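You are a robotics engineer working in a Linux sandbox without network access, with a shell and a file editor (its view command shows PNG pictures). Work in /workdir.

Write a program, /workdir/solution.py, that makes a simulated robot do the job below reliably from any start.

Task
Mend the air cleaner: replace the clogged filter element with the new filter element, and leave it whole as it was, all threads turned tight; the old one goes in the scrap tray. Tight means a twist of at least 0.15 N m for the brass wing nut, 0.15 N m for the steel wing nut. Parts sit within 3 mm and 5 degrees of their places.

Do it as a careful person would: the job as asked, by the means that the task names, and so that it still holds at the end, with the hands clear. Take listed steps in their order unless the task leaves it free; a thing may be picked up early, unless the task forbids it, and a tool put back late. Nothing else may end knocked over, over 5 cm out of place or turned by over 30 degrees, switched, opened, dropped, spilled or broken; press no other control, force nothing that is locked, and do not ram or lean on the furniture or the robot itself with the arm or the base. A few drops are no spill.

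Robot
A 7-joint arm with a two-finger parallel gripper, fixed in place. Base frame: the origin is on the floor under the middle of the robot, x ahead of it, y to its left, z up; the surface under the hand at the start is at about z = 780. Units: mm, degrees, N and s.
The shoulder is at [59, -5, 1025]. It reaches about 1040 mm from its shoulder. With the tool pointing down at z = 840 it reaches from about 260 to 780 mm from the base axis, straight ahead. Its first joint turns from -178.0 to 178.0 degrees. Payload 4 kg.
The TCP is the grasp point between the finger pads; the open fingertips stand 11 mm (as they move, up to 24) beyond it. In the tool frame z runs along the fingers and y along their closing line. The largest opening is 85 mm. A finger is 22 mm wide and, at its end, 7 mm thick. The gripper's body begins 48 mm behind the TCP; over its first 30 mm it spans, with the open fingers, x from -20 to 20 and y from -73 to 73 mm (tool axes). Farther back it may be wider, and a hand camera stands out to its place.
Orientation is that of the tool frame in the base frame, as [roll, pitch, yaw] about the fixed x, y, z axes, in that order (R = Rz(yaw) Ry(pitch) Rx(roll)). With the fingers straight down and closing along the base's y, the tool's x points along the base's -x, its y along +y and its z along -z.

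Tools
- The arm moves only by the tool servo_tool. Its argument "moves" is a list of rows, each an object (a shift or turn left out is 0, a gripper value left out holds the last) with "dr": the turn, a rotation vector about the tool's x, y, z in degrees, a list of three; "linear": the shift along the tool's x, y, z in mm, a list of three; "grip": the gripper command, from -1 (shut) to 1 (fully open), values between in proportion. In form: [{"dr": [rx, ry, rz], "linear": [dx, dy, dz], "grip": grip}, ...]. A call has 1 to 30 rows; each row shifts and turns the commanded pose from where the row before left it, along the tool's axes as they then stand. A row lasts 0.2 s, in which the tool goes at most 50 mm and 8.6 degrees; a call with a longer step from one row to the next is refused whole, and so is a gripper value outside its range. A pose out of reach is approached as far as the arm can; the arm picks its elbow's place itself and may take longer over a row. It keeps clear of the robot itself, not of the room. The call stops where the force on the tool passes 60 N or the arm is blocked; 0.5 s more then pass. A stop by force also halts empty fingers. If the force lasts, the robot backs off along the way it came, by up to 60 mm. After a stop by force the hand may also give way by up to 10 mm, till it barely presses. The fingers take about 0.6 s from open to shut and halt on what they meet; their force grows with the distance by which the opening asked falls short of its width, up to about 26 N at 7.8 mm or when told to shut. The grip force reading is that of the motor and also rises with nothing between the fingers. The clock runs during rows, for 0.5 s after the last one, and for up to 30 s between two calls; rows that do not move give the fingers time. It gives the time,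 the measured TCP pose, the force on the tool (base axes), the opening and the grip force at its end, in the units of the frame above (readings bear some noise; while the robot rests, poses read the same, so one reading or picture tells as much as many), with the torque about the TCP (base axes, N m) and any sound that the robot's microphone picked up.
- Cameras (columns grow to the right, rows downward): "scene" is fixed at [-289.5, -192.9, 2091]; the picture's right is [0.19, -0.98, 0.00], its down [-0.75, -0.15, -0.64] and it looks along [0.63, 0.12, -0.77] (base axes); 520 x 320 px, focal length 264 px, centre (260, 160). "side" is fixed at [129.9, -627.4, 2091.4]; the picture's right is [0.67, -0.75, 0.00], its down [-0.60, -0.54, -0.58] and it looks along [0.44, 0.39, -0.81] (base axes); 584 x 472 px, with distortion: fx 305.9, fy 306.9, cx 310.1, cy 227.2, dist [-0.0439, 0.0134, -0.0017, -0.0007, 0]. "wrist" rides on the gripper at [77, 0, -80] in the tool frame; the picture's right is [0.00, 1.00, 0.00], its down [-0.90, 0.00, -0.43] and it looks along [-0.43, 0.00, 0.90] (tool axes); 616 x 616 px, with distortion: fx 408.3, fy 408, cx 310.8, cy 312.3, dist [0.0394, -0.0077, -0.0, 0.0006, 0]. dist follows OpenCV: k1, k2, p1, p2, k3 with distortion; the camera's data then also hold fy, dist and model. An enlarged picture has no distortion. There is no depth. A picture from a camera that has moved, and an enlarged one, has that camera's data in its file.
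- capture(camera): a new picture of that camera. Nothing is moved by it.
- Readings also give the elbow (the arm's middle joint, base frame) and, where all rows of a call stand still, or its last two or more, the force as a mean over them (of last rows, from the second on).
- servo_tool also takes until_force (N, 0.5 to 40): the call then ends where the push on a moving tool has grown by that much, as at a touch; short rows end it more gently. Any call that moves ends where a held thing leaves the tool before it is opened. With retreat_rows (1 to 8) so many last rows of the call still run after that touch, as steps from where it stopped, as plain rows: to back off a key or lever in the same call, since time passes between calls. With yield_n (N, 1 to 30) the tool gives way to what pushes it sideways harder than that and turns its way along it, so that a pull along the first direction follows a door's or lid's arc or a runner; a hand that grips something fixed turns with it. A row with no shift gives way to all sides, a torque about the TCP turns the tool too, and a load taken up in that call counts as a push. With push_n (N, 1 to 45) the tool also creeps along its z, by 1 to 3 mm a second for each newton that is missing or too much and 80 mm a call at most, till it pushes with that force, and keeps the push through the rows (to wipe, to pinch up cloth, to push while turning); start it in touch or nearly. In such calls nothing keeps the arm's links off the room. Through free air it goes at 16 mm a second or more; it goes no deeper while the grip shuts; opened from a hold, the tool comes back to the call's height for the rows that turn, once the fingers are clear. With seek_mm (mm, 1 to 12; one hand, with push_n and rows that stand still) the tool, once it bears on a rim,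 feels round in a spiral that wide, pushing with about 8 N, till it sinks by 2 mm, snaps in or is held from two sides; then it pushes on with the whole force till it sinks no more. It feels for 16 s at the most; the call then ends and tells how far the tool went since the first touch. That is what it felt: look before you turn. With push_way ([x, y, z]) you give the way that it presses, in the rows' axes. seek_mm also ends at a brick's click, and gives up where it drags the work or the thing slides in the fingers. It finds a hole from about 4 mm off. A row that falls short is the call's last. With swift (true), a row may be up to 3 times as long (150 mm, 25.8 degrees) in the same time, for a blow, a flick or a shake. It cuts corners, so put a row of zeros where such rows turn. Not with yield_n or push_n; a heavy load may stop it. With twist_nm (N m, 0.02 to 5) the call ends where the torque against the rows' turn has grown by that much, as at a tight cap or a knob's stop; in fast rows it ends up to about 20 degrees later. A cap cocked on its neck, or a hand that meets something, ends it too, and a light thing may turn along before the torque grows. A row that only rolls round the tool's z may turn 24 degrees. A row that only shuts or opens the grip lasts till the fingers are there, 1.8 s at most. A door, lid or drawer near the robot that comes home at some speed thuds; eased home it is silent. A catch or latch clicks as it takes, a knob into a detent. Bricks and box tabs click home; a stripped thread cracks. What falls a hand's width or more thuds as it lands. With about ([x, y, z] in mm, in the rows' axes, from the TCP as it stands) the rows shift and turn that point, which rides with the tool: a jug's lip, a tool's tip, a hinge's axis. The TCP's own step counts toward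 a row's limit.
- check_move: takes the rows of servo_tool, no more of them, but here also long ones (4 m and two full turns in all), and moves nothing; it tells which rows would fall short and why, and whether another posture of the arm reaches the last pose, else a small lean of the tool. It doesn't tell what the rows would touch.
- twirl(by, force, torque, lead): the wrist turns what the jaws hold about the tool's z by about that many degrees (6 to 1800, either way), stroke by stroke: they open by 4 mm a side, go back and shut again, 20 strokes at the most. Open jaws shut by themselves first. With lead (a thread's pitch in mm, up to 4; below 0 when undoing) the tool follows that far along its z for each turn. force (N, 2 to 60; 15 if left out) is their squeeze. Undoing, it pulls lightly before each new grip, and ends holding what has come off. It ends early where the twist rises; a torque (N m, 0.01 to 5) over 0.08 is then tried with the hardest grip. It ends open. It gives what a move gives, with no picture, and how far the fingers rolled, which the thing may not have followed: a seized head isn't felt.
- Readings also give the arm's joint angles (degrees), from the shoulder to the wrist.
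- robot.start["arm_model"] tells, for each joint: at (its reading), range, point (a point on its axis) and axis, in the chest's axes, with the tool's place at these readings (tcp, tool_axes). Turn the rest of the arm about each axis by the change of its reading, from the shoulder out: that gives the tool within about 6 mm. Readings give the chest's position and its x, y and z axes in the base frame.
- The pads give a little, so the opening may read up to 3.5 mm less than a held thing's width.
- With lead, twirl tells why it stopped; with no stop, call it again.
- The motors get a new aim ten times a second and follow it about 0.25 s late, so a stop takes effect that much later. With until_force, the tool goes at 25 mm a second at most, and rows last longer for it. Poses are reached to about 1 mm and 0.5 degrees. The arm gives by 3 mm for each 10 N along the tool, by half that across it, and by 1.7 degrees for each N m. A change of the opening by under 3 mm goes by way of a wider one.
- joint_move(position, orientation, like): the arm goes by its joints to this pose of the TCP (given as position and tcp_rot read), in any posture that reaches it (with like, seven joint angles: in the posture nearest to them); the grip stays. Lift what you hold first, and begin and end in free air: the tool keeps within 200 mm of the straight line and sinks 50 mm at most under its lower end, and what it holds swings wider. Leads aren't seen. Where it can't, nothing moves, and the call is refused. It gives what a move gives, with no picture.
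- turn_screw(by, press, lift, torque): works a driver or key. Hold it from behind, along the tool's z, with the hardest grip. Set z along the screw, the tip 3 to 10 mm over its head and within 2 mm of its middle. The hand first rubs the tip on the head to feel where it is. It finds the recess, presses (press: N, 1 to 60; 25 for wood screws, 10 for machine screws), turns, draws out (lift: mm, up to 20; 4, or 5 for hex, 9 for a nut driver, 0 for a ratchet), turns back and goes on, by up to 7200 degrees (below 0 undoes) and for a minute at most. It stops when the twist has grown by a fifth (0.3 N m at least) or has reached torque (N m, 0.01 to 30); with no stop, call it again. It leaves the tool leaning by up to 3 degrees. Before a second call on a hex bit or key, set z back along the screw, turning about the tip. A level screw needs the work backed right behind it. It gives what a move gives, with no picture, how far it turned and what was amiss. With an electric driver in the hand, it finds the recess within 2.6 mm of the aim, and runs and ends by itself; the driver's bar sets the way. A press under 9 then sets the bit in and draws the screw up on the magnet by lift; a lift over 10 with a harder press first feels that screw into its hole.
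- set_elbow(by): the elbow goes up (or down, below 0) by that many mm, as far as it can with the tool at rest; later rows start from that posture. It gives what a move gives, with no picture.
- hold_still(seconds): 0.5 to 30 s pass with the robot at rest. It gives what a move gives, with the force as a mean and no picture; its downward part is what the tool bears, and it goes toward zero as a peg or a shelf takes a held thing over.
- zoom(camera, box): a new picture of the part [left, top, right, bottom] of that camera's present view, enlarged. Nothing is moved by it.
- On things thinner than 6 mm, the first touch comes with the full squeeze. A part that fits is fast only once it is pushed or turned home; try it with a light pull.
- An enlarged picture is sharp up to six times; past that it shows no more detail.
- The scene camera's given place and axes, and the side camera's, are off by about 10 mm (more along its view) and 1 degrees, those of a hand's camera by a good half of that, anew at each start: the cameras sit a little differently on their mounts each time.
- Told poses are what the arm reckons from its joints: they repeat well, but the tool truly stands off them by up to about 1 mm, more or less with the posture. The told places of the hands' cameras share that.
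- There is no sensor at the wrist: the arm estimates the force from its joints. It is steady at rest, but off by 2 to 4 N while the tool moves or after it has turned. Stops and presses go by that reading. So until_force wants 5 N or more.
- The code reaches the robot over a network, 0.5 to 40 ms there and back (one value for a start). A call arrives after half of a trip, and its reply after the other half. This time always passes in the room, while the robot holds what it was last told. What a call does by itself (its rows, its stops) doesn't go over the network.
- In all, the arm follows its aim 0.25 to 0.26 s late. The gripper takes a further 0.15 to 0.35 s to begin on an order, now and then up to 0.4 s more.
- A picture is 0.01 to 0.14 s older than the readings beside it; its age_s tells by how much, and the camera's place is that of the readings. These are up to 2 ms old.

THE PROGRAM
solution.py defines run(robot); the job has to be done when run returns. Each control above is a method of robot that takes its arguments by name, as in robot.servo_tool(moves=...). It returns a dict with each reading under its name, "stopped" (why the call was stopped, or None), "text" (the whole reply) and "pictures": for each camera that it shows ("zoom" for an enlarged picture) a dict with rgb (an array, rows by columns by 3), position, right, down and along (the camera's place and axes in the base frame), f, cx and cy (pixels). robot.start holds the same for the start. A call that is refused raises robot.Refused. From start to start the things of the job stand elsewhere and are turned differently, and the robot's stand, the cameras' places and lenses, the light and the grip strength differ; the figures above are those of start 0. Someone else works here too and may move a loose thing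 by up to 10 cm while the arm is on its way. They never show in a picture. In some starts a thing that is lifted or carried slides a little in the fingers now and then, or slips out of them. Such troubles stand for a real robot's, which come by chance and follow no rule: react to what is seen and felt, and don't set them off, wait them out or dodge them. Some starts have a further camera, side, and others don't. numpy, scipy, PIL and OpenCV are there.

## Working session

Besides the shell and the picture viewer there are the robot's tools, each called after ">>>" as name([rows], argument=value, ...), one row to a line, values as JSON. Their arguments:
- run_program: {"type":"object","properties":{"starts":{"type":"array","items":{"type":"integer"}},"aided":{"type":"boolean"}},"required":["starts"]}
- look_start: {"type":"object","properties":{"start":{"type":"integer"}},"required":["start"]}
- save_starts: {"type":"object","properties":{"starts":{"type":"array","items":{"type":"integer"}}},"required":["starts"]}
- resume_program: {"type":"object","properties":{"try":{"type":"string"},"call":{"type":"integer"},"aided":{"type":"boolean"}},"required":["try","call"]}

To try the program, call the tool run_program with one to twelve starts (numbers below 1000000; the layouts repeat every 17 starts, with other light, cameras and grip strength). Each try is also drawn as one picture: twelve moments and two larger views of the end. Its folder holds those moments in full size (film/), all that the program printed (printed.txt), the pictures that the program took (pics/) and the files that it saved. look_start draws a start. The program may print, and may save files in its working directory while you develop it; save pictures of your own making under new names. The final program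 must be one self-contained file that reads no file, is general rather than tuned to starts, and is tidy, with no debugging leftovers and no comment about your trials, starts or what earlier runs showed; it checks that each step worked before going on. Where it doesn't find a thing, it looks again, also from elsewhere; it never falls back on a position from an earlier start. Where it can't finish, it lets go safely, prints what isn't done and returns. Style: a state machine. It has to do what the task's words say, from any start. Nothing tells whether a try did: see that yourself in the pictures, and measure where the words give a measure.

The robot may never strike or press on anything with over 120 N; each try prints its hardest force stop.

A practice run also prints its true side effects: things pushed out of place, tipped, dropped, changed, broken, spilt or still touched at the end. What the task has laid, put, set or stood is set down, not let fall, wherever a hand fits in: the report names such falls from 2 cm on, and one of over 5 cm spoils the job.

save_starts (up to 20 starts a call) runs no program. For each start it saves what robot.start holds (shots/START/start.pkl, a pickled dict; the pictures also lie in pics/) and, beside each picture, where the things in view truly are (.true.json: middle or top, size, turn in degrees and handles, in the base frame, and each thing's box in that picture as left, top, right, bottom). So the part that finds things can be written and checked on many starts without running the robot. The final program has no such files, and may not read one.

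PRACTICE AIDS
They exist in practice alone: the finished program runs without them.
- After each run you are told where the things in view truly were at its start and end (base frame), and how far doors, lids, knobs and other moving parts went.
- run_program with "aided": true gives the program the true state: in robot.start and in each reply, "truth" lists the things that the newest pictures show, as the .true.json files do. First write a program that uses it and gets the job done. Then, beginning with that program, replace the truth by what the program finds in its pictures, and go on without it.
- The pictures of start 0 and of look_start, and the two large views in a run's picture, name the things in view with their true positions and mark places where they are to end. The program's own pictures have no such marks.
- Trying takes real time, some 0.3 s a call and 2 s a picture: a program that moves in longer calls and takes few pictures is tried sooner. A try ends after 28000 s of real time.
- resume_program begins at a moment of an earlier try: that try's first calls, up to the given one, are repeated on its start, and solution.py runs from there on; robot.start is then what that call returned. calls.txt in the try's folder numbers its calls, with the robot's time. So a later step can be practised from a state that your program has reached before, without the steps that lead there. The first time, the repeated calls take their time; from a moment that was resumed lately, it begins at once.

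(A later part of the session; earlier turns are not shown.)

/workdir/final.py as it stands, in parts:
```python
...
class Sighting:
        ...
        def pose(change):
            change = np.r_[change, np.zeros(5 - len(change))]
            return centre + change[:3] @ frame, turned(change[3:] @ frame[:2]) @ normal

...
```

```bash
cd /workdir; cat > lg.sh <<'E'
# usage: lg.sh run from to
sed -n "$2,$3p" runs/$1/log.txt | sed 's/servo //; s/dr\[-\?0.0, -\?0.0, -\?0.0\]//; s/lin\[0, 0, 0\] dr\[0, 0, 0\]//; s/, /,/g; s/STOP\[stopped in row/STOP[/; s/; the commanded pose.*//; s/the force on the tool changed by as much as was asked/force/; s/  */ /g; s/.until_force.: /uf/; s/J3,7 //' | cut -c1-${4:-200}
E
for s in 18 25; do echo ---- $s; n=$(grep -n "== SET_DOWN" runs/019_start$s/log.txt | head -1 | cut -d: -f1); sh lg.sh 019_start$s $((n-7)) $((n+30)); done
```

```text
---- 18
#82 t184 n1 g[0] p[461.2,-316.3,961.6] r[-179.9,0.0,-128.4] F[-2.1,4.0,1.5] Mz-0.05 gap17.0 16,-83 
#83 t188 n15 lin[-2.6,0.9,-2.3] dr[0.0,0.0,-180.0] p[459.3,-318.2,964.8] r[180.0,0.2,51.5] F[0.0,2.1,1.8] Mz0.08 gap17.0 -27,78 
 TRUE steel wing nut [460.0,-317.0] 941.0 36.0 0
#84 t189 n3 lin[0.0,0.0,-4.7] p[459.6,-316.3,969.7] r[179.9,0.2,51.5] F[-0.7,3.0,-1.1] Mz-0.18 gap17.0 -27,78 
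 TRUE steel wing nut [460.0,-315.0] 946.0 36.0 0
#85 t190 n2 lin[0.0,0.0,-5.3] {uf18} p[459.9,-316.1,974.5] r[180.0,0.2,51.5] F[-0.3,-0.6,1.8] Mz0.22 gap17.0 -27,78 
 TRUE steel wing nut [460.0,-315.0] 951.0 36.0 0
== SET_DOWN 01:41:31 steel wing nut bench 780.1 stud [ 459.98 -317.13 780.1 ]
 parking_place (array([ 525.61,-167.14, 780.1 ]),np.float64(-19.751609544467094))
#86 t190 n1 lin[0.0,0.0,-11.8] p[459.3,-316.3,986.6] r[180.0,0.2,51.5] F[-1.5,2.2,0.2] Mz0.15 gap17.0 -29,77 
 TRUE steel wing nut [460.0,-315.0] 963.0 36.0 0
#87 t193 n10 lin[50.1,-158.3,0.1] dr[0.0,0.0,71.3] p[453.1,-139.1,986.6] r[179.9,0.0,-19.8] F[-0.2,2.6,0.4] Mz0.18 gap17.0 -16,-6 
 TRUE steel wing nut [454.0,-140.0] 963.0 -36.0 0
#88 capture pic20 
 still_bare True
#89 t194 n3 lin[76.8,0.8,0.1] p[525.4,-166.0,986.7] r[179.8,0.1,-19.7] F[-0.9,0.8,-0.5] Mz0.19 gap17.0 -14,-6 
 TRUE steel wing nut [527.0,-167.0] 961.0 -35.0 0
#90 t199 n23 lin[0.0,0.0,110.1] {uf12} p[525.7,-166.0,875.8] r[179.8,0.1,-19.7] F[0.0,0.1,0.1] Mz0.02 gap17.0 -14,-8 
 TRUE steel wing nut [527.0,-167.0] 850.0 -35.0 0
#91 zoom pic21 [192,290,414,513]
 check_held [ 0.56 0. 15.94] sup0.72 lean0.0 loose[-2.06 -0.01 19.25][ 0.03 -0. -1. ] mid[0. 0.77 0. ]
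#92 t202 n12 lin[-0.0,0.1,58.0] {uf10} p[524.9,-166.6,835.7] r[179.8,0.0,-19.7] F[1.0,-0.2,-0.1] Mz0.0 gap0.0 -13,-9 STOP[ 10: the held thing left the tool
 TRUE steel wing nut [527.0,-168.0] 780.0 -35.0 0
!! Setback a move was stopped: stopped in row 10: the held thing left the tool
== TAKE_STOCK 01:41:41 steel wing nut bench 780.1 stud [ 459.98 -317.13 780.1 ]
#93 capture pic22 
#94 capture pic23 
!! Stuck setback
---- 25
 TRUE steel wing nut [531.0,-460.0] 938.0 71.0 0
#87 t208 n15 lin[1.7,-1.0,-1.5] dr[0.0,0.0,-180.0] p[531.5,-459.4,964.8] r[-180.0,-0.4,45.9] F[1.9,0.8,-2.0] Mz0.09 gap18.0 -1,90 
 TRUE steel wing nut [530.0,-461.0] 940.0 -109.0 1
#88 t209 n3 lin[0.0,0.0,-4.3] p[529.8,-462.3,968.7] r[179.8,0.0,45.6] F[3.1,-2.6,-2.3] Mz-0.03 gap18.0 -1,90 
 TRUE steel wing nut [529.0,-464.0] 944.0 -109.0 1
#89 t210 n2 lin[0.0,0.0,-6.8] {uf18} p[530.0,-461.9,975.6] r[179.8,0.0,45.6] F[-2.9,-1.4,-0.5] Mz0.04 gap18.0 -1,90 
 TRUE steel wing nut [529.0,-463.0] 951.0 -109.0 1
== SET_DOWN 01:40:35 steel wing nut bench 780.5 stud [ 529.89 -461.11 780.5 ]
 parking_place (array([ 380.13,-418.87, 780.5 ]),np.float64(-52.60622131376473))
#90 t211 n1 lin[0.0,0.0,-10.9] p[530.1,-461.8,986.9] r[179.8,0.0,45.6] F[-1.7,-0.9,-2.5] Mz0.26 gap18.0 -1,90 
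 TRUE steel wing nut [529.0,-463.0] 962.0 -109.0 1
#91 t215 n14 lin[-174.9,-91.0,0.1] dr[0.0,0.0,98.2] p[344.5,-366.3,986.2] r[179.8,-0.3,-45.8] F[-0.3,-1.2,0.8] Mz0.19 gap0.0 21,15 STOP[ 14: the held thing left the tool
 TRUE steel wing nut [399.0,-394.0] 780.0 176.0 0
!! Setback a move was stopped: stopped in row 14: the held thing left the tool
== TAKE_STOCK 01:40:39 steel wing nut bench 780.5 stud [ 529.89 -461.11 780.5 ]
#92 capture pic20 
#93 capture pic21 
!! Stuck setback
```

```bash
cd /workdir; s=30; n=$(grep -n "== TAKE_OFF.*brass" runs/019_start$s/log.txt | head -1 | cut -d: -f1); sh lg.sh 019_start$s $n $((n+60)) | grep -v "TRUE foam\|TRUE white\|TRUE clog"
```

```text
== TAKE_OFF 01:41:52 brass wing nut bench 780.1 stud [ 601.75 -317.86 780.1 ]
#118 t244 n3 lin[-1.0,0.0,-54.8] p[455.1,-277.3,983.9] r[179.8,0.7,-34.9] F[1.3,0.4,-0.8] Mz0.3 gap63.6 9,4 
#119 t246 n3 lin[68.2,-44.7,-0.8] dr[-0.0,1.0,-4.7] p[537.0,-278.2,985.1] r[180.0,0.0,-30.4] F[-1.0,1.0,-0.5] Mz0.04 gap63.6 8,3 
#120 zoom pic28 [195,7,416,228]
 TRUE brass wing nut [602.0,-317.0] 903.0 35.0 0
 find_part brass wing nut foot[ 602.61 -316.19 902.1 ] tilt0.0 sup0.72 w34
#121 t250 n17 lin[38.3,-52.3,0.2] dr[0.0,0.0,115.6] g[42] p[602.7,-317.0,984.2] r[-180.0,-0.2,-146.1] F[0.6,0.3,2.7] Mz0.17 gap41.7 32,-105 
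#122 t252 n3 lin[-0.1,-0.0,14.5] {uf12} p[602.7,-316.7,969.8] r[180.0,-0.1,-146.0] F[0.0,0.1,-2.2] Mz0.08 gap41.7 32,-104 
#123 zoom pic29 [216,248,391,423]
 find_part brass wing nut foot[ 601.96 -316.01 902.1 ] tilt0.0 sup0.68 w32
#124 t253 n2 lin[0.4,0.5,15.0] dr[0.0,0.0,2.0] g[36] p[601.6,-316.7,955.2] r[-180.0,-0.1,-148.0] F[2.0,0.2,0.3] Mz0.11 gap35.5 32,-106 
#125 t255 n6 lin[-0.1,-0.1,27.1] {uf10} p[602.1,-316.7,928.2] r[-180.0,-0.1,-148.0] F[-0.9,2.3,-0.7] Mz-0.08 gap35.5 32,-105 
#126 t256 n1 g[0] p[602.1,-316.6,928.2] r[-180.0,-0.1,-148.0] F[-0.4,1.6,0.3] Mz-0.05 gap18.0 32,-105 
#127 zoom pic30 [203,300,403,501]
 find_part brass wing nut foot[ 602.55 -316.01 902.1 ] tilt0.0 sup0.56 w10
 note_grip [-0.35 0.17 15.21] sup0.56 lean0.0 loose[-3.22 -0.05 18.9 ][ 0.08 -0.01 -1. ] mid[0. 0.8 0. ]
#128 t260 n18 lin[-2.6,0.1,-0.6] dr[0.0,0.0,-207.8] p[601.8,-316.9,928.9] r[179.7,0.2,59.9] F[-2.0,-2.8,-2.3] Mz-0.11 gap18.0 -12,85 
 TRUE brass wing nut [602.0,-317.0] 903.0 -118.0 0
#129 t264 n16 lin[2.5,0.3,0.0] dr[0.0,0.0,180.0] g[50] p[604.0,-315.9,927.9] r[180.0,0.2,-120.4] F[-1.7,0.1,-2.4] Mz0.03 gap49.6 26,-80 
 TRUE brass wing nut [602.0,-317.0] 903.0 -117.0 0
#130 t266 n1 g[0] p[603.1,-315.4,927.9] r[179.8,0.2,-120.3] F[-4.5,1.1,0.6] Mz0.03 gap18.0 26,-80 
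#131 t269 n15 lin[-2.5,0.4,-0.7] dr[0.0,0.0,-180.0] p[600.9,-318.2,928.7] r[179.8,0.2,59.5] F[-2.5,-2.3,-4.1] Mz-0.14 gap18.0 -12,85 
 TRUE brass wing nut [602.0,-317.0] 904.0 63.0 0
#132 t274 n16 lin[2.5,0.3,0.0] dr[0.0,0.0,180.0] g[50] p[603.9,-315.8,928.3] r[180.0,0.2,-120.5] F[-2.0,-1.1,-1.1] Mz-0.13 gap49.6 26,-80 
#133 t275 n1 g[0] p[602.7,-315.4,928.2] r[179.8,0.2,-120.5] F[-3.1,-0.3,-2.2] Mz-0.11 gap18.0 26,-80 
#134 t279 n15 lin[-2.5,0.4,-0.7] dr[0.0,0.0,-180.0] p[600.6,-318.4,928.7] r[179.8,0.4,59.4] F[-5.6,-2.0,-3.7] Mz-0.11 gap18.0 -12,85 
 TRUE brass wing nut [602.0,-317.0] 905.0 -118.0 0
#135 t284 n16 lin[2.5,0.3,0.0] dr[0.0,0.0,180.0] g[50] p[604.4,-315.9,928.5] r[-179.7,-0.1,-120.4] F[-3.0,0.1,-2.3] Mz-0.21 gap49.6 26,-80 
 TRUE brass wing nut [602.0,-317.0] 905.0 -117.0 0
#136 t285 n1 g[0] p[603.0,-314.9,928.4] r[-180.0,-0.1,-120.5] F[-5.7,2.5,0.2] Mz-0.19 gap18.0 26,-80 
#137 t289 n15 lin[-2.5,0.4,-0.8] dr[0.0,0.0,-180.0] p[600.9,-318.4,929.0] r[179.8,0.6,59.4] F[-4.8,-2.6,-5.8] Mz-0.21 gap18.0 -12,85 
 TRUE brass wing nut [602.0,-317.0] 905.0 63.0 0
#138 t293 n16 lin[2.5,0.3,0.0] dr[0.0,0.0,180.0] g[50] p[604.3,-315.0,929.4] r[-179.7,0.0,-120.5] F[-0.8,-0.5,-1.7] Mz-0.22 gap49.6 25,-80 
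#139 t295 n1 g[0] p[603.3,-314.6,929.7] r[179.9,0.0,-120.5] F[-3.3,0.3,0.6] Mz-0.25 gap18.0 25,-80 
#140 t298 n15 lin[-2.4,1.2,-1.3] dr[0.0,0.0,-180.0] p[600.7,-319.0,930.1] r[179.8,0.5,59.3] F[-2.8,-3.1,-5.0] Mz-0.15 gap18.0 -12,85 
 TRUE brass wing nut [602.0,-317.0] 906.0 -117.0 0
#141 t302 n16 lin[2.5,0.3,0.0] dr[0.0,0.0,180.0] g[50] p[604.1,-316.0,931.3] r[179.7,0.0,-120.5] F[-0.8,-0.4,-2.7] Mz-0.23 gap49.6 25,-80 
#142 t304 n1 g[0] p[602.4,-316.0,931.3] r[179.8,0.1,-120.1] F[-3.6,1.6,1.0] Mz-0.38 gap18.0 25,-80 
#143 t307 n15 lin[-2.5,0.4,-0.6] dr[0.0,0.0,-180.0] p[601.3,-318.0,932.1] r[179.8,0.2,59.4] F[-3.7,-1.1,-1.7] Mz-0.16 gap18.0 -12,85 
 TRUE brass wing nut [602.0,-317.0] 907.0 63.0 0
#144 t311 n16 lin[2.5,0.3,0.0] dr[0.0,0.0,180.0] g[50] p[604.5,-315.7,930.5] r[180.0,0.2,-120.6] F[-2.1,-0.3,-1.8] Mz0.13 gap49.6 25,-80 
#145 t313 n1 g[0] p[602.8,-315.1,931.3] r[179.7,0.1,-120.1] F[-4.6,1.5,0.5] Mz-0.18 gap18.0 25,-80 
#146 t316 n15 lin[-2.5,0.4,-0.8] dr[0.0,0.0,-180.0] p[600.8,-318.4,932.1] r[179.9,0.4,59.4] F[-5.0,-2.7,-4.1] Mz-0.07 gap18.0 -12,85 
 TRUE brass wing nut [602.0,-317.0] 907.0 -117.0 0
#147 t321 n16 lin[2.5,0.3,0.0] dr[0.0,0.0,180.0] g[50] p[604.0,-315.8,932.3] r[180.0,0.1,-120.3] F[-2.4,0.0,-0.4] Mz-0.11 gap49.6 25,-80 
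#148 t323 n1 g[0] p[603.1,-314.8,932.2] r[179.7,0.1,-120.3] F[-3.5,0.6,-2.9] Mz-0.06 gap18.0 25,-80 
#149 t326 n15 lin[-2.5,0.4,-0.6] dr[0.0,0.0,-180.0] p[600.8,-318.4,933.0] r[179.8,0.6,59.5] F[-5.9,-3.1,-3.9] Mz-0.38 gap18.0 -12,85 
 TRUE brass wing nut [602.0,-317.0] 908.0 63.0 0
#150 t331 n16 lin[2.5,0.3,0.0] dr[0.0,0.0,180.0] g[50] p[604.0,-315.6,932.3] r[179.9,0.0,-120.4] F[0.0,0.2,-2.4] Mz-0.15 gap49.6 25,-80 
#151 t333 n1 g[0] p[603.0,-315.2,932.5] r[179.8,0.0,-120.4] F[-3.5,3.0,-1.0] Mz-0.1 gap18.0 25,-80 
#152 t336 n15 lin[-2.5,0.4,-0.7] dr[0.0,0.0,-180.0] p[601.0,-318.5,932.9] r[179.8,0.7,59.0] F[-5.4,-3.9,-3.6] Mz-0.24 gap18.0 -12,84 
 TRUE brass wing nut [602.0,-317.0] 908.0 -118.0 0
#153 t341 n16 lin[2.5,0.3,0.0] dr[0.0,0.0,180.0] g[50] p[605.3,-314.9,933.1] r[179.9,0.2,-120.5] F[-2.5,-0.3,-2.3] Mz-0.22 gap49.6 25,-80 
#154 t342 n1 g[0] p[603.6,-314.4,933.0] r[179.7,0.2,-120.5] F[-4.9,-0.2,-0.1] Mz-0.23 gap18.0 25,-80 
#155 t346 n15 lin[-2.8,1.6,-0.8] dr[0.0,0.0,-180.0] p[600.4,-319.2,933.7] r[179.9,0.5,59.5] F[-3.7,-4.7,-4.7] Mz-0.07 gap18.0 -12,85 
 TRUE brass wing nut [602.0,-317.0] 909.0 63.0 0
#156 t351 n16 lin[2.5,0.3,0.0] dr[0.0,0.0,180.0] g[50] p[603.9,-316.3,933.8] r[179.9,0.0,-120.7] F[-0.7,1.1,-4.2] Mz-0.03 gap49.6 25,-80 
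#157 t352 n1 g[0] p[602.6,-316.0,934.1] r[179.6,0.0,-120.4] F[-4.0,1.9,-1.9] Mz-0.05 gap18.0 25,-80 
#158 t356 n15 lin[-2.5,0.3,-0.6] dr[0.0,0.0,-180.0] p[601.2,-317.7,934.6] r[179.8,0.1,59.7] F[-2.7,-2.9,-2.4] Mz-0.15 gap18.0 -12,85 
```

```bash
cd /workdir; s=30; n=$(grep -n "== TAKE_OFF.*steel" runs/019_start$s/log.txt | head -1 | cut -d: -f1); sh lg.sh 019_start$s $n $((n+42)) | grep -v "TRUE foam\|TRUE white\|TRUE clog"; echo ...; grep -n "TRUE air cleaner housing" runs/019_start30/log.txt; tail -22 runs/019_start30/log.txt > /dev/null; n=$(wc -l < runs/019_start30/log.txt); sh lg.sh 019_start30 $((n-22)) $n
```

```text
== TAKE_OFF 01:38:01 steel wing nut bench 780.1 stud [ 601.52 -317.66 780.1 ]
#36 t60 n7 lin[-106.9,-195.2,89.1] dr[4.1,-25.0,-18.7] p[536.2,-279.8,984.6] r[179.9,-0.1,-30.3] F[0.1,0.9,-2.3] Mz0.18 gap84.8 4,2 
#37 zoom pic17 [151,0,445,293]
 find_part steel wing nut foot[ 601.75 -317.86 932.1 ] tilt0.0 sup0.64 w44
#38 t65 n16 lin[43.6,-49.7,-15.4] dr[0.0,0.0,105.6] g[42] p[601.4,-318.1,999.9] r[-179.9,-0.1,-136.2] F[0.2,0.6,1.8] Mz0.05 gap42.3 27,-97 
#39 zoom pic18 [209,240,396,427]
 find_part steel wing nut foot[ 601.42 -317.45 932.1 ] tilt0.0 sup0.53 w46
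#40 t66 n2 lin[-0.1,0.5,15.0] dr[0.0,0.0,-2.0] g[36] p[601.9,-317.4,984.0] r[-179.9,-0.1,-134.0] F[-0.2,-0.1,0.6] Mz0.14 gap36.4 26,-94 
#41 t68 n6 lin[0.1,0.0,26.9] {uf10} p[601.6,-318.2,957.7] r[-179.9,-0.1,-134.0] F[-0.9,-0.9,1.3] Mz-0.1 gap36.4 26,-94 
#42 t69 n1 lin[-0.3,0.5,0.0] p[601.6,-318.1,957.7] r[-179.9,-0.1,-134.0] F[0.1,-1.8,0.9] Mz-0.08 gap36.4 26,-94 
#43 t70 n1 g[0] p[601.9,-317.2,957.8] r[-179.9,-0.1,-134.0] F[0.2,-1.8,-0.3] Mz-0.19 gap18.0 26,-94 
#44 zoom pic19 [193,287,411,505]
 find_part steel wing nut foot[ 601.83 -317.04 932.1 ] tilt0.0 sup0.67 w6
 note_grip [ 0.13 -0. 15.77] sup0.67 lean0.0 loose[-2.21 -0.05 18.84][ 0.03 -0.01 -1. ] mid[0. 0.8 0. ]
#45 t74 n17 lin[-1.9,0.3,-0.5] dr[0.0,0.0,-193.6] p[600.4,-319.2,958.2] r[179.7,0.3,59.7] F[0.6,-3.8,0.5] Mz-0.31 gap18.0 -13,85 
 TRUE steel wing nut [601.0,-318.0] 933.0 59.0 0
#46 t79 n16 lin[2.5,0.3,0.0] dr[0.0,0.0,180.0] g[50] p[603.4,-317.8,957.5] r[179.8,0.0,-120.7] F[-0.5,-2.4,0.1] Mz-0.2 gap49.6 24,-82 
#47 t80 n1 g[0] p[601.6,-318.0,957.6] r[179.5,0.0,-120.4] F[-3.2,-0.5,0.3] Mz-0.17 gap18.0 24,-81 
#48 t84 n15 lin[-2.5,0.4,-0.6] dr[0.0,0.0,-180.0] p[600.6,-318.6,958.3] r[179.8,0.1,59.7] F[0.2,-2.5,-1.6] Mz0.02 gap18.0 -13,86 
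 TRUE steel wing nut [601.0,-318.0] 933.0 -121.0 0
#49 t88 n16 lin[2.5,0.3,0.0] dr[0.0,0.0,180.0] g[50] p[602.5,-317.7,956.8] r[179.9,-0.1,-120.4] F[-0.8,-0.4,-1.6] Mz-0.39 gap49.6 24,-81 
#50 t90 n1 g[0] p[601.9,-316.8,958.4] r[179.8,0.0,-120.5] F[-1.9,-1.6,1.0] Mz-0.19 gap18.0 24,-81 
#51 t93 n15 lin[-2.5,0.3,-0.8] dr[0.0,0.0,-180.0] p[600.1,-319.5,958.9] r[179.8,0.3,59.6] F[1.4,-4.7,-1.0] Mz-0.4 gap18.0 -12,86 
 TRUE steel wing nut [601.0,-318.0] 934.0 58.0 0
#52 t98 n16 lin[2.5,0.3,0.0] dr[0.0,0.0,180.0] g[50] p[603.7,-317.5,959.2] r[180.0,0.0,-120.6] F[0.5,-1.5,1.1] Mz-0.24 gap49.6 24,-81 
#53 t100 n1 g[0] p[602.0,-317.0,959.1] r[179.7,0.0,-120.6] F[-1.1,0.3,1.5] Mz-0.14 gap18.0 24,-81 
#54 t103 n15 lin[-2.5,0.4,-0.5] dr[0.0,0.0,-180.0] p[600.4,-319.5,959.5] r[179.8,0.2,59.5] F[-1.2,-2.3,-3.1] Mz-0.22 gap18.0 -12,86 
 TRUE steel wing nut [601.0,-318.0] 934.0 -122.0 0
#55 t107 n16 lin[2.5,0.3,0.0] dr[0.0,0.0,180.0] g[50] p[603.3,-316.7,959.3] r[-179.9,0.1,-120.4] F[-0.3,0.2,0.0] Mz-0.02 gap49.6 24,-81 
#56 t109 n1 g[0] p[602.3,-316.6,959.5] r[179.9,0.1,-120.3] F[-3.6,-0.2,0.6] Mz-0.06 gap18.0 24,-81 
#57 t113 n15 lin[-2.5,0.4,-0.6] dr[0.0,0.0,-180.0] p[600.1,-320.0,959.9] r[179.9,0.3,59.4] F[-2.7,-3.6,-0.8] Mz-0.01 gap18.0 -12,86 
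 TRUE steel wing nut [601.0,-318.0] 934.0 57.0 0
#58 t117 n16 lin[2.5,0.3,0.0] dr[0.0,0.0,180.0] g[50] p[603.4,-316.6,959.4] r[179.8,-0.1,-120.3] F[0.1,-1.1,-0.2] Mz-0.17 gap49.6 24,-81 
 TRUE steel wing nut [601.0,-318.0] 935.0 57.0 0
#59 t119 n1 g[0] p[602.3,-316.7,959.7] r[179.6,0.0,-120.4] F[-1.2,-0.1,0.9] Mz-0.06 gap18.0 24,-81 
 TRUE steel wing nut [601.0,-318.0] 934.0 57.0 0
#60 t122 n15 lin[-2.4,1.2,-1.1] dr[0.0,0.0,-180.0] p[600.2,-319.7,959.9] r[-179.9,0.3,59.6] F[-3.5,-1.8,-3.7] Mz-0.09 gap18.0 -12,86 
 TRUE steel wing nut [601.0,-318.0] 935.0 -123.0 0
#61 t127 n16 lin[2.5,0.3,0.0] dr[0.0,0.0,180.0] g[50] p[603.2,-318.3,960.3] r[-179.8,0.1,-120.4] F[2.3,-0.3,2.0] Mz-0.03 gap49.6 24,-81 
#62 t128 n1 g[0] p[601.7,-317.4,960.7] r[179.9,0.1,-120.5] F[-1.9,0.1,0.2] Mz-0.02 gap18.0 24,-81 
#63 t132 n15 lin[-2.6,0.3,-0.6] dr[0.0,0.0,-180.0] p[600.6,-319.0,961.1] r[-180.0,0.1,59.4] F[-1.8,-2.3,-3.2] Mz-0.16 gap18.0 -12,86 
 TRUE steel wing nut [601.0,-318.0] 935.0 56.0 0
#64 t136 n16 lin[2.5,0.3,0.0] dr[0.0,0.0,180.0] g[50] p[603.8,-317.7,960.6] r[-179.9,-0.1,-120.5] F[1.3,-0.2,1.4] Mz-0.11 gap49.6 24,-81 
...
6:      TRUE air cleaner housing [601.0, -318.0] 780.0 -135.0 0
147:      TRUE air cleaner housing [602.0, -317.0] 780.0 35.0 0
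 TRUE brass wing nut [602.0,-317.0] 910.0 -117.0 0
#159 t357 n3 lin[0.0,0.0,-4.0] p[601.2,-317.7,934.6] r[179.8,0.2,59.8] F[-2.4,-2.8,-7.7] Mz-0.15 gap18.0 -12,85 
#160 t362 n16 lin[2.5,0.3,4.0] dr[0.0,0.0,180.0] g[50] p[603.2,-316.5,933.9] r[-179.8,0.0,-120.5] F[-2.1,0.6,-0.7] Mz-0.23 gap49.6 25,-80 
#161 t363 n1 g[0] p[602.6,-315.7,933.6] r[-179.9,0.0,-120.5] F[-3.5,2.1,-1.7] Mz-0.26 gap18.0 25,-80 
#162 t366 n15 lin[-2.5,0.3,-0.7] dr[0.0,0.0,-180.0] p[601.1,-317.6,934.2] r[179.7,0.1,59.5] F[-4.7,-1.8,-2.0] Mz-0.19 gap18.0 -12,85 
 TRUE brass wing nut [602.0,-316.0] 910.0 63.0 0
#163 t367 n2 lin[0.0,0.0,-3.0] p[601.2,-317.6,935.9] r[179.7,0.1,59.5] F[-3.9,-1.9,-4.9] Mz-0.23 gap18.0 -12,85 
 TRUE brass wing nut [602.0,-316.0] 912.0 63.0 0
#164 t372 n16 lin[2.5,0.3,3.0] dr[0.0,0.0,180.0] g[50] p[603.6,-315.2,932.9] r[179.9,0.2,-120.4] F[-1.9,-0.9,-1.2] Mz-0.16 gap49.6 25,-80 
 TRUE brass wing nut [602.0,-316.0] 910.0 92.0 0
#165 t373 n1 g[0] p[603.4,-315.1,933.7] r[179.8,0.2,-120.3] F[-4.2,0.2,-1.1] Mz-0.09 gap18.0 25,-80 
 TRUE brass wing nut [602.0,-317.0] 910.0 85.0 0
#166 t376 n15 lin[-2.2,0.9,-2.5] dr[0.0,0.0,-180.0] p[602.0,-317.3,937.4] r[179.8,0.3,59.7] F[-3.9,-0.9,-1.2] Mz-0.09 gap18.0 -12,85 
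 TRUE brass wing nut [603.0,-315.0] 914.0 -95.0 0
#167 t378 n3 lin[0.0,0.0,-5.6] p[601.4,-317.0,941.6] r[-180.0,0.3,59.6] F[-4.2,-1.9,-4.6] Mz-0.08 gap18.0 -12,85 
 TRUE brass wing nut [603.0,-315.0] 918.0 -95.0 0
#168 t379 n4 lin[0.0,0.0,-20.0] {uf18} p[601.6,-317.2,943.3] r[-179.6,0.2,59.6] F[-0.4,-3.1,-1.8] Mz-0.11 gap18.0 -12,85 STOP[ 4: force
 TRUE brass wing nut [603.0,-315.0] 920.0 -95.0 1
!! Setback a move was stopped: stopped in row 4: force
== TAKE_STOCK 01:44:04 brass wing nut bench 780.1 stud [ 602.61 -316.19 780.1 ]
#169 capture pic31 
#170 capture pic32 
!! Stuck setback
```

```bash
cd /workdir; sh lg.sh 019_start30 96 168 | grep -v "TRUE foam\|TRUE white\|TRUE clog"
```

```text
#56 t109 n1 g[0] p[602.3,-316.6,959.5] r[179.9,0.1,-120.3] F[-3.6,-0.2,0.6] Mz-0.06 gap18.0 24,-81 
#57 t113 n15 lin[-2.5,0.4,-0.6] dr[0.0,0.0,-180.0] p[600.1,-320.0,959.9] r[179.9,0.3,59.4] F[-2.7,-3.6,-0.8] Mz-0.01 gap18.0 -12,86 
 TRUE steel wing nut [601.0,-318.0] 934.0 57.0 0
#58 t117 n16 lin[2.5,0.3,0.0] dr[0.0,0.0,180.0] g[50] p[603.4,-316.6,959.4] r[179.8,-0.1,-120.3] F[0.1,-1.1,-0.2] Mz-0.17 gap49.6 24,-81 
 TRUE steel wing nut [601.0,-318.0] 935.0 57.0 0
#59 t119 n1 g[0] p[602.3,-316.7,959.7] r[179.6,0.0,-120.4] F[-1.2,-0.1,0.9] Mz-0.06 gap18.0 24,-81 
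 TRUE steel wing nut [601.0,-318.0] 934.0 57.0 0
#60 t122 n15 lin[-2.4,1.2,-1.1] dr[0.0,0.0,-180.0] p[600.2,-319.7,959.9] r[-179.9,0.3,59.6] F[-3.5,-1.8,-3.7] Mz-0.09 gap18.0 -12,86 
 TRUE steel wing nut [601.0,-318.0] 935.0 -123.0 0
#61 t127 n16 lin[2.5,0.3,0.0] dr[0.0,0.0,180.0] g[50] p[603.2,-318.3,960.3] r[-179.8,0.1,-120.4] F[2.3,-0.3,2.0] Mz-0.03 gap49.6 24,-81 
#62 t128 n1 g[0] p[601.7,-317.4,960.7] r[179.9,0.1,-120.5] F[-1.9,0.1,0.2] Mz-0.02 gap18.0 24,-81 
#63 t132 n15 lin[-2.6,0.3,-0.6] dr[0.0,0.0,-180.0] p[600.6,-319.0,961.1] r[-180.0,0.1,59.4] F[-1.8,-2.3,-3.2] Mz-0.16 gap18.0 -12,86 
 TRUE steel wing nut [601.0,-318.0] 935.0 56.0 0
#64 t136 n16 lin[2.5,0.3,0.0] dr[0.0,0.0,180.0] g[50] p[603.8,-317.7,960.6] r[-179.9,-0.1,-120.5] F[1.3,-0.2,1.4] Mz-0.11 gap49.6 24,-81 
 TRUE steel wing nut [601.0,-318.0] 936.0 56.0 0
#65 t138 n1 g[0] p[602.1,-317.2,961.1] r[179.8,0.0,-120.6] F[-3.4,0.8,1.0] Mz-0.16 gap18.0 24,-81 
 TRUE steel wing nut [601.0,-318.0] 935.0 56.0 0
#66 t141 n15 lin[-2.6,0.4,-0.6] dr[0.0,0.0,-180.0] p[600.4,-319.6,961.3] r[179.9,0.2,59.4] F[-4.0,0.0,1.1] Mz-0.04 gap18.0 -12,86 
 TRUE steel wing nut [601.0,-318.0] 936.0 -124.0 0
#67 t145 n16 lin[2.5,0.3,0.0] dr[0.0,0.0,180.0] g[50] p[603.6,-317.6,960.7] r[-179.8,0.0,-120.4] F[0.4,-2.2,0.7] Mz-0.03 gap49.6 24,-81 
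 TRUE steel wing nut [601.0,-318.0] 936.0 -125.0 0
#68 t147 n1 g[0] p[602.3,-316.8,960.9] r[179.9,0.0,-120.4] F[-1.8,1.6,0.2] Mz-0.1 gap18.0 24,-81 
#69 t151 n15 lin[-2.5,0.4,-0.6] dr[0.0,0.0,-180.0] p[600.2,-319.5,961.4] r[179.9,0.3,59.5] F[-2.2,-2.1,-0.1] Mz-0.18 gap18.0 -12,86 
 TRUE steel wing nut [601.0,-318.0] 936.0 54.0 0
#70 t155 n16 lin[2.5,0.3,0.0] dr[0.0,0.0,180.0] g[50] p[603.4,-317.2,960.1] r[-179.8,0.0,-120.5] F[1.1,-1.2,0.6] Mz-0.02 gap49.6 24,-81 
#71 t156 n1 g[0] p[602.1,-316.5,960.8] r[179.9,0.0,-120.5] F[-2.8,-0.5,1.4] Mz-0.09 gap18.0 24,-81 
#72 t160 n15 lin[-2.6,1.0,-2.1] dr[0.0,0.0,-180.0] p[600.1,-319.9,961.2] r[-179.9,0.3,59.3] F[-2.9,-2.5,-1.5] Mz-0.08 gap18.0 -12,86 
 TRUE steel wing nut [601.0,-318.0] 937.0 -127.0 0
#73 t160 n2 lin[0.0,0.0,-2.6] p[600.1,-319.9,961.2] r[-179.9,0.3,59.3] F[-2.2,-3.2,-5.4] Mz-0.04 gap18.0 -12,86 
#74 t165 n16 lin[2.5,0.3,2.6] dr[0.0,0.0,180.0] g[50] p[603.2,-318.1,961.8] r[-179.8,0.1,-120.5] F[-0.6,-2.0,-1.2] Mz0.06 gap50.8 24,-81 
#75 t166 n1 g[0] p[601.7,-317.4,962.0] r[179.7,0.2,-120.2] F[-3.1,1.3,1.8] Mz-0.16 gap17.7 24,-81 
 TRUE steel wing nut [601.0,-318.0] 937.0 -128.0 0
#76 t170 n15 lin[-2.5,0.3,-0.6] dr[0.0,0.0,-180.0] p[600.6,-319.3,962.7] r[180.0,0.1,59.6] F[-3.5,-2.0,0.2] Mz0.13 gap17.7 -12,86 
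 TRUE steel wing nut [601.0,-318.0] 937.0 51.0 0
#77 t171 n2 lin[0.0,0.0,-3.6] p[600.6,-319.2,962.7] r[180.0,0.2,59.6] F[-1.2,-3.5,-5.6] Mz0.14 gap17.7 -12,86 
 TRUE steel wing nut [601.0,-318.0] 937.0 50.0 0
#78 t175 n16 lin[2.5,0.3,3.6] dr[0.0,0.0,180.0] g[50] p[603.7,-317.6,962.9] r[180.0,0.0,-120.4] F[0.6,-0.8,-1.2] Mz-0.1 gap50.3 24,-81 
 TRUE steel wing nut [601.0,-318.0] 937.0 51.0 0
#79 t177 n1 g[0] p[601.8,-317.3,962.5] r[179.7,0.0,-120.5] F[-4.5,2.0,2.3] Mz-0.07 gap17.7 24,-81 
 TRUE steel wing nut [601.0,-318.0] 937.0 50.0 0
#80 t180 n15 lin[-2.6,0.4,-0.5] dr[0.0,0.0,-180.0] p[600.7,-319.1,963.1] r[179.9,0.1,59.4] F[-2.0,-3.0,-0.3] Mz0.04 gap17.7 -12,86 
 TRUE steel wing nut [601.0,-318.0] 938.0 -131.0 0
#81 t181 n2 lin[0.0,0.0,-3.5] p[600.6,-318.6,965.1] r[180.0,0.0,59.5] F[-1.3,-2.9,-2.8] Mz0.0 gap17.7 -12,86 
 TRUE steel wing nut [601.0,-317.0] 940.0 -131.0 0
#82 t185 n16 lin[2.5,0.3,3.5] dr[0.0,0.0,180.0] g[50] p[603.7,-317.1,962.2] r[-179.9,0.1,-120.4] F[-0.7,-1.2,0.8] Mz-0.08 gap50.3 24,-81 
 TRUE steel wing nut [601.0,-318.0] 938.0 -147.0 0
#83 t187 n1 g[0] p[602.3,-316.6,962.7] r[179.9,0.1,-120.4] F[-3.2,0.6,-0.3] Mz-0.08 gap18.0 24,-81 
 TRUE red cover [602.0,-318.0] 838.0 -135.0 0
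#84 t190 n15 lin[-2.7,1.1,-1.6] dr[0.0,0.0,-180.0] p[601.9,-317.0,962.7] r[-179.9,0.0,57.9] F[2.6,-0.2,-6.5] Mz-1.14 gap19.2 -12,84 
 TRUE red cover [601.0,-316.0] 838.0 16.0 0
 TRUE steel wing nut [602.0,-317.0] 938.0 24.0 0
 TRUE air cleaner housing [602.0,-317.0] 780.0 35.0 0
#85 t192 n2 lin[0.0,0.0,-2.6] p[601.5,-317.7,967.0] r[-180.0,-0.1,59.7] F[0.2,-1.9,-1.2] Mz-0.18 gap18.0 -12,86 
 TRUE steel wing nut [602.0,-317.0] 942.0 28.0 0
#86 t193 n2 lin[0.0,0.0,-7.9] {uf18} p[602.0,-316.5,974.1] r[-180.0,0.0,59.7] F[0.4,0.8,-2.1] Mz0.05 gap18.0 -12,86 
 TRUE steel wing nut [602.0,-316.0] 949.0 28.0 0
== SET_DOWN 01:41:06 steel wing nut bench 780.1 stud [ 601.75 -317.86 780.1 ]
 parking_place (array([ 559.52,-167.66, 780.1 ]),np.float64(-18.54130620283605))
#87 t194 n1 lin[0.0,0.0,-11.4] p[601.6,-317.2,985.8] r[-179.9,0.0,59.7] F[-0.3,-0.3,-2.0] Mz0.02 gap18.0 -12,86 
 TRUE steel wing nut [602.0,-317.0] 961.0 28.0 0
#88 t196 n11 lin[-29.5,-191.0,-0.0] dr[0.0,0.0,78.2] p[487.9,-141.4,986.2] r[-180.0,-0.2,-18.4] F[-1.7,-0.1,-1.4] Mz0.25 gap18.0 3,1 
 TRUE steel wing nut [488.0,-141.0] 964.0 -48.0 0
#89 capture pic20 
 still_bare True
#90 t198 n3 lin[76.2,0.9,0.0] p[559.5,-167.1,985.3] r[-179.9,0.0,-18.3] F[-1.5,0.6,-1.1] Mz0.14 gap18.0 3,2 
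 TRUE steel wing nut [560.0,-167.0] 964.0 -48.0 0
#91 t203 n22 lin[0.0,-0.0,109.9] {uf12} p[559.9,-167.0,875.7] r[-179.9,-0.1,-18.2] F[1.1,-0.5,1.0] Mz0.05 gap18.0 3,2 
 TRUE steel wing nut [560.0,-167.0] 854.0 -48.0 0
#92 zoom pic21 [194,288,411,505]
 check_held [-0.99 0.06 11.38] sup0.67 lean0.0 loose[-3.33 0.01 14.45][ 0.01 0. -1. ] mid[0. 0.8 0. ]
#93 t207 n13 lin[1.1,-0.1,62.4] {uf10} p[560.7,-167.5,813.1] r[-179.9,0.0,-18.3] F[0.0,0.5,-1.3] Mz-0.09 gap18.0 3,3 
 TRUE steel wing nut [561.0,-167.0] 791.0 -48.0 0
#94 t209 n12 lin[0.0,0.0,22.3] {uf6} p[560.6,-166.9,804.4] r[-179.9,0.0,-18.3] F[-1.1,-1.8,0.4] Mz-0.14 gap18.0 3,2 STOP[ 8: force
```

View /workdir/runs/019_start30/film.png

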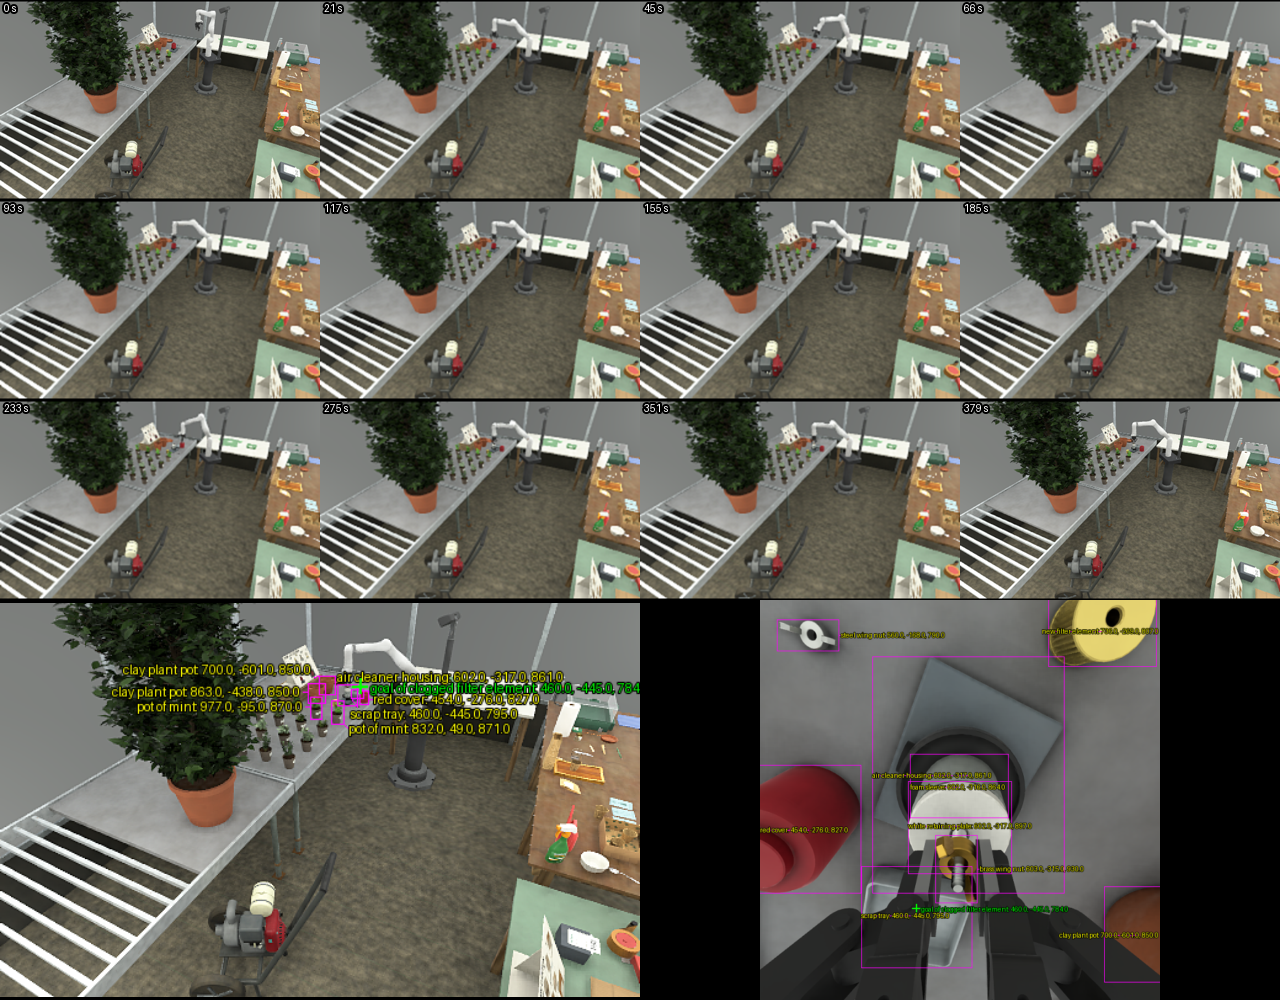

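```bash
cd /workdir; for s in 21 31 33; do echo ---- $s; n=$(grep -n "== FETCH.*new" runs/019_start$s/log.txt | head -1 | cut -d: -f1); sh lg.sh 019_start$s $((n+8)) $((n+60)) 170| grep -v "zoom\|capture"; done
```

```text
---- 21
 find_part new filter element foot[560.43 -72.43 780.3 ] tilt0.0 sup0.97 w0
#249 t500 n2 lin[-6.4,1.1,13.3] g[64] p[554.1,-73.4,870.6] r[-180.0,-23.9,22.2] F[-0.2,3.5,1.9] Mz-0.01 gap64.5 -26,43 
#250 t502 n6 lin[-10.8,0.0,24.6] {uf10} p[554.3,-73.2,843.9] r[180.0,-24.0,22.2] F[-1.3,-2.6,-0.3] Mz0.09 gap64.0 -25,43 
#251 t503 n1 g[0] p[554.4,-73.1,843.9] r[180.0,-24.0,22.2] F[-1.3,-2.0,-1.0] Mz-0.07 gap44.7 -25,43 
 TRUE new filter element [560.0,-71.0] 780.0 -141.0 0
 find_part new filter element foot[559.8 -69.79 780.3 ] tilt0.0 sup0.81 w0
 note_grip [ 2.46 0.04 10.41] sup0.81 lean23.9 loose[ 2.68 0.04 10.15][ 0.4 0. -0.92] mid[0. 1.35 0. ]
#253 t505 n4 lin[8.1,0.0,-18.3] {uf18} p[554.9,-73.1,864.4] r[180.0,-24.0,22.2] F[1.7,0.5,-3.4] Mz-0.25 gap44.7 -26,42 
 TRUE new filter element [560.0,-71.0] 800.0 -141.0 0
#254 t506 n2 lin[8.1,0.0,-18.3] p[553.7,-73.2,884.4] r[180.0,-24.0,22.2] F[-0.1,-0.6,-2.3] Mz-0.16 gap44.7 -26,42 
 TRUE new filter element [559.0,-71.0] 820.0 -141.0 0
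== FIT 01:46:02 new filter element bench 780.3 stud [ 459.68 -387.66 780.3 ]
#255 t507 n6 lin[56.7,0.0,-127.3] p[553.4,-73.6,1023.6] r[-180.0,-23.9,22.3] F[2.3,0.7,-3.0] Mz-0.21 gap44.7 -28,40 
 TRUE new filter element [559.0,-72.0] 960.0 -141.0 0
#256 t510 n9 lin[-70.8,283.2,-31.6] dr[-26.8,-0.1,60.3] p[433.6,-360.2,1023.4] r[-180.0,-23.8,-43.9] F[0.4,1.4,-2.0] Mz-0.07 gap44.7 -5,-1 
 TRUE new filter element [438.0,-365.0] 959.0 153.0 0
 find_part dish of the housing foot[ 461.62 -394.74 780.3 ] tilt0.0 sup0.43 w0
 find_part stud NONE
#258 t511 n2 lin[34.6,4.6,15.2] dr[-0.2,0.0,0.3] p[458.0,-389.5,1023.2] r[-180.0,-23.9,-44.3] F[0.3,1.0,-3.1] Mz0.04 gap44.7 -4,-2 
 TRUE new filter element [462.0,-394.0] 959.0 152.0 0
 check_held [ 2.46 0.04 10.41] sup0.81 lean23.9 loose[ 2.68 0.04 10.15][ 0.4 0. -0.92] mid[0. 1.35 0. ]
#260 t512 n3 lin[-5.3,-0.0,11.8] {uf10} p[457.8,-388.8,1010.1] r[-180.0,-23.9,-44.3] F[-0.3,-1.0,2.8] Mz0.01 gap44.7 -4,-2 
 TRUE new filter element [462.0,-393.0] 946.0 152.0 0
#261 t516 n30 lin[-47.3,0.0,106.9] {uf9} p[458.8,-389.8,956.9] r[-180.0,-24.4,-44.3] F[1.2,-0.6,-1.2] Mz0.12 gap44.7 -3,-2 STOP[ 17: force
 TRUE new filter element [463.0,-394.0] 893.0 152.0 0
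#262 t517 n16 lin[-25.6,0.0,57.7] {uf9} p[459.0,-389.3,956.8] r[179.9,-23.9,-44.2] F[-0.8,0.2,-0.1] Mz-0.05 gap44.7 -3,-2 STOP[ 3: force
 TRUE new filter element [463.0,-394.0] 892.0 152.0 1
!! Setback the new filter element stops 55.0 mm over its seat
== TAKE_STOCK 01:46:14 new filter element bench 780.3 stud [ 461.62 -394.74 780.3 ]
!! Stuck setback
---- 31
 find_part new filter element foot[ 400.55 -283.99 780.4 ] tilt0.0 sup0.98 w0
#252 t517 n2 lin[0.3,-0.4,14.9] g[64] p[400.6,-283.7,868.6] r[179.8,0.4,-25.0] F[-0.7,-1.3,0.5] Mz-0.05 gap64.0 8,20 
#253 t519 n6 lin[0.0,0.1,27.0] {uf10} p[400.2,-283.9,841.3] r[179.8,0.4,-25.0] F[0.7,0.1,-0.4] Mz0.11 gap64.0 8,20 
#254 t520 n1 g[0] p[400.5,-283.9,841.2] r[179.9,0.1,-25.0] F[0.1,0.0,-0.8] Mz-0.03 gap45.1 8,20 
 TRUE new filter element [401.0,-284.0] 780.0 -154.0 0
 find_part new filter element foot[ 399.93 -284.48 780.4 ] tilt0.0 sup0.90 w0
 note_grip [ 1.16 -0.02 5.83] sup0.90 lean-0.3 loose[ 1.13 -0.03 5.86][ 0. -0.01 -1. ] mid[ 0. -0.24 0. ]
#256 t522 n4 lin[0.0,0.0,-20.0] {uf18} p[400.7,-284.1,861.7] r[179.9,0.0,-25.0] F[0.9,1.2,-1.8] Mz0.11 gap45.1 8,20 
 TRUE new filter element [401.0,-284.0] 801.0 -154.0 0
#257 t523 n2 lin[-0.0,0.0,-20.0] p[400.3,-284.3,881.6] r[179.9,0.0,-25.0] F[0.3,0.5,-0.4] Mz0.18 gap45.1 8,20 
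 TRUE new filter element [401.0,-284.0] 821.0 -154.0 0
== FIT 01:45:27 new filter element bench 780.4 stud [ 458.12 -389.94 780.4 ]
#258 t524 n6 lin[0.0,0.0,-139.8] p[400.2,-284.0,1021.3] r[179.9,0.0,-25.0] F[0.1,-0.2,-1.6] Mz0.01 gap45.1 9,18 
 TRUE new filter element [401.0,-284.0] 960.0 -154.0 0
#259 t526 n3 lin[28.2,43.0,-0.0] dr[0.0,-0.3,19.5] p[402.3,-336.0,1020.7] r[-179.9,0.5,-44.4] F[0.6,0.0,-1.6] Mz0.18 gap45.1 14,6 
 TRUE new filter element [403.0,-336.0] 960.0 -173.0 0
 find_part dish of the housing foot[ 457.86 -391.18 780.4 ] tilt0.0 sup0.82 w0
 find_part stud foot[ 458.15 -390.34 780.4 ] tilt0.0 sup0.84 w0
#261 t527 n3 lin[77.1,-0.0,-0.5] p[457.6,-390.0,1021.3] r[179.9,0.4,-44.3] F[0.2,0.3,-0.7] Mz0.13 gap45.1 14,6 
 TRUE new filter element [458.0,-390.0] 960.0 -173.0 0
 check_held [ 1.16 -0.02 5.83] sup0.90 lean-0.3 loose[ 1.13 -0.03 5.86][ 0. -0.01 -1. ] mid[ 0. -0.24 0. ]
#263 t528 n3 lin[-0.0,0.0,13.0] {uf10} p[457.5,-389.5,1007.7] r[179.9,0.3,-44.3] F[1.1,1.0,0.3] Mz-0.09 gap45.1 14,6 
 TRUE new filter element [458.0,-390.0] 947.0 -173.0 0
#264 t534 n30 lin[0.6,0.0,116.9] {uf9} p[457.0,-389.6,924.9] r[179.9,0.3,-44.3] F[0.7,-1.1,-1.2] Mz0.1 gap45.1 13,7 STOP[ 24: force
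 TRUE new filter element [458.0,-390.0] 864.0 -174.0 1
#265 t535 n9 lin[0.2,0.0,33.7] {uf9} p[457.2,-389.8,924.9] r[179.9,0.0,-44.3] F[-0.1,0.3,1.0] Mz0.0 gap45.1 13,7 STOP[ 3: force
 TRUE new filter element [458.0,-390.0] 863.0 -174.0 1
!! Setback the new filter element stops 25.7 mm over its seat
== TAKE_STOCK 01:45:39 new filter element bench 780.4 stud [ 458.15 -390.34 780.4 ]
!! Stuck setback
---- 33
 find_part new filter element foot[ 592.05 -300.1 780. ] tilt0.0 sup0.98 w0
#245 t492 n2 lin[-0.1,0.7,15.0] g[64] p[591.3,-300.1,868.2] r[-179.9,0.1,-29.1] F[0.3,0.5,-0.7] Mz-0.02 gap64.4 8,5 
#246 t494 n6 lin[0.1,-0.0,27.0] {uf10} p[592.0,-299.3,841.2] r[-179.9,0.1,-29.1] F[-1.0,-0.2,0.5] Mz0.14 gap64.4 8,5 
#247 t495 n1 lin[0.3,0.6,0.0] p[591.7,-300.9,841.6] r[-179.9,0.0,-29.1] F[-1.7,-0.2,0.4] Mz0.0 gap64.4 8,5 
#248 t496 n1 g[0] p[591.7,-300.9,841.6] r[-179.8,0.0,-29.1] F[-0.2,0.0,0.5] Mz0.02 gap46.1 8,5 
 find_part new filter element foot[ 591.64 -300.59 780. ] tilt0.0 sup0.93 w0
 note_grip [-1.55 0.22 6.34] sup0.93 lean0.0 loose[-2.16 0.21 7. ][ 0. -0. -1.] mid[ 0. -0.15 0. ]
#250 t498 n4 lin[0.0,0.0,-20.0] {uf18} p[591.8,-300.7,861.1] r[-179.8,0.0,-29.1] F[-0.7,0.3,-0.8] Mz0.01 gap46.1 8,5 
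 TRUE new filter element [591.0,-300.0] 800.0 31.0 0
#251 t499 n2 lin[-0.0,-0.1,-20.0] p[592.2,-300.7,881.0] r[-179.8,0.0,-29.1] F[-0.9,-1.5,-0.5] Mz-0.07 gap46.1 8,5 
 TRUE new filter element [591.0,-300.0] 819.0 31.0 0
== FIT 01:44:46 new filter element bench 780.0 stud [ 460.44 -459.78 780. ]
#252 t500 n6 lin[0.0,0.0,-140.3] p[591.6,-300.6,1021.0] r[-179.8,0.1,-29.2] F[-1.2,-0.2,-0.9] Mz0.05 gap46.1 9,3 
 TRUE new filter element [591.0,-300.0] 959.0 31.0 0
#253 t502 n6 lin[-81.6,190.7,-0.1] dr[-0.0,0.0,19.6] p[409.4,-403.0,1021.5] r[-179.8,0.0,-48.9] F[-0.5,-0.1,-0.8] Mz-0.11 gap46.1 14,6 
 TRUE new filter element [409.0,-402.0] 960.0 11.0 0
 find_part dish of the housing foot[ 461.29 -459.85 780. ] tilt0.0 sup0.97 w0
 find_part stud foot[ 460.61 -459.72 780. ] tilt0.0 sup0.90 w0
#255 t503 n3 lin[77.9,-0.5,0.1] p[461.9,-461.1,1021.1] r[-179.8,0.1,-48.9] F[-1.2,0.7,-0.8] Mz0.1 gap46.1 14,5 
 TRUE new filter element [461.0,-460.0] 960.0 11.0 0
 check_held [-1.55 0.22 6.34] sup0.93 lean0.0 loose[-2.16 0.21 7. ][ 0. -0. -1.] mid[ 0. -0.15 0. ]
#257 t504 n3 lin[-0.1,-0.0,13.0] {uf10} p[462.3,-461.1,1008.7] r[-179.8,0.0,-48.8] F[0.7,-0.4,0.4] Mz-0.06 gap46.1 14,5 
 TRUE new filter element [461.0,-460.0] 947.0 11.0 0
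#258 t511 n30 lin[-0.1,0.0,117.1] {uf9} p[461.3,-461.2,911.6] r[-179.8,-0.3,-48.8] F[0.0,1.1,-0.6] Mz0.03 gap46.1 13,6 STOP[ 28: force
 TRUE new filter element [461.0,-460.0] 850.0 11.0 0
#259 t512 n6 lin[-0.0,0.0,20.3] {uf9} p[461.3,-461.2,911.6] r[-179.8,-0.2,-48.9] F[-1.7,0.2,0.1] Mz-0.1 gap46.1 13,6 STOP[ 3: force
!! Setback the new filter element stops 12.3 mm over its seat
== TAKE_STOCK 01:44:57 new filter element bench 780.0 stud [ 460.61 -459.72 780. ]
!! Stuck setback
```

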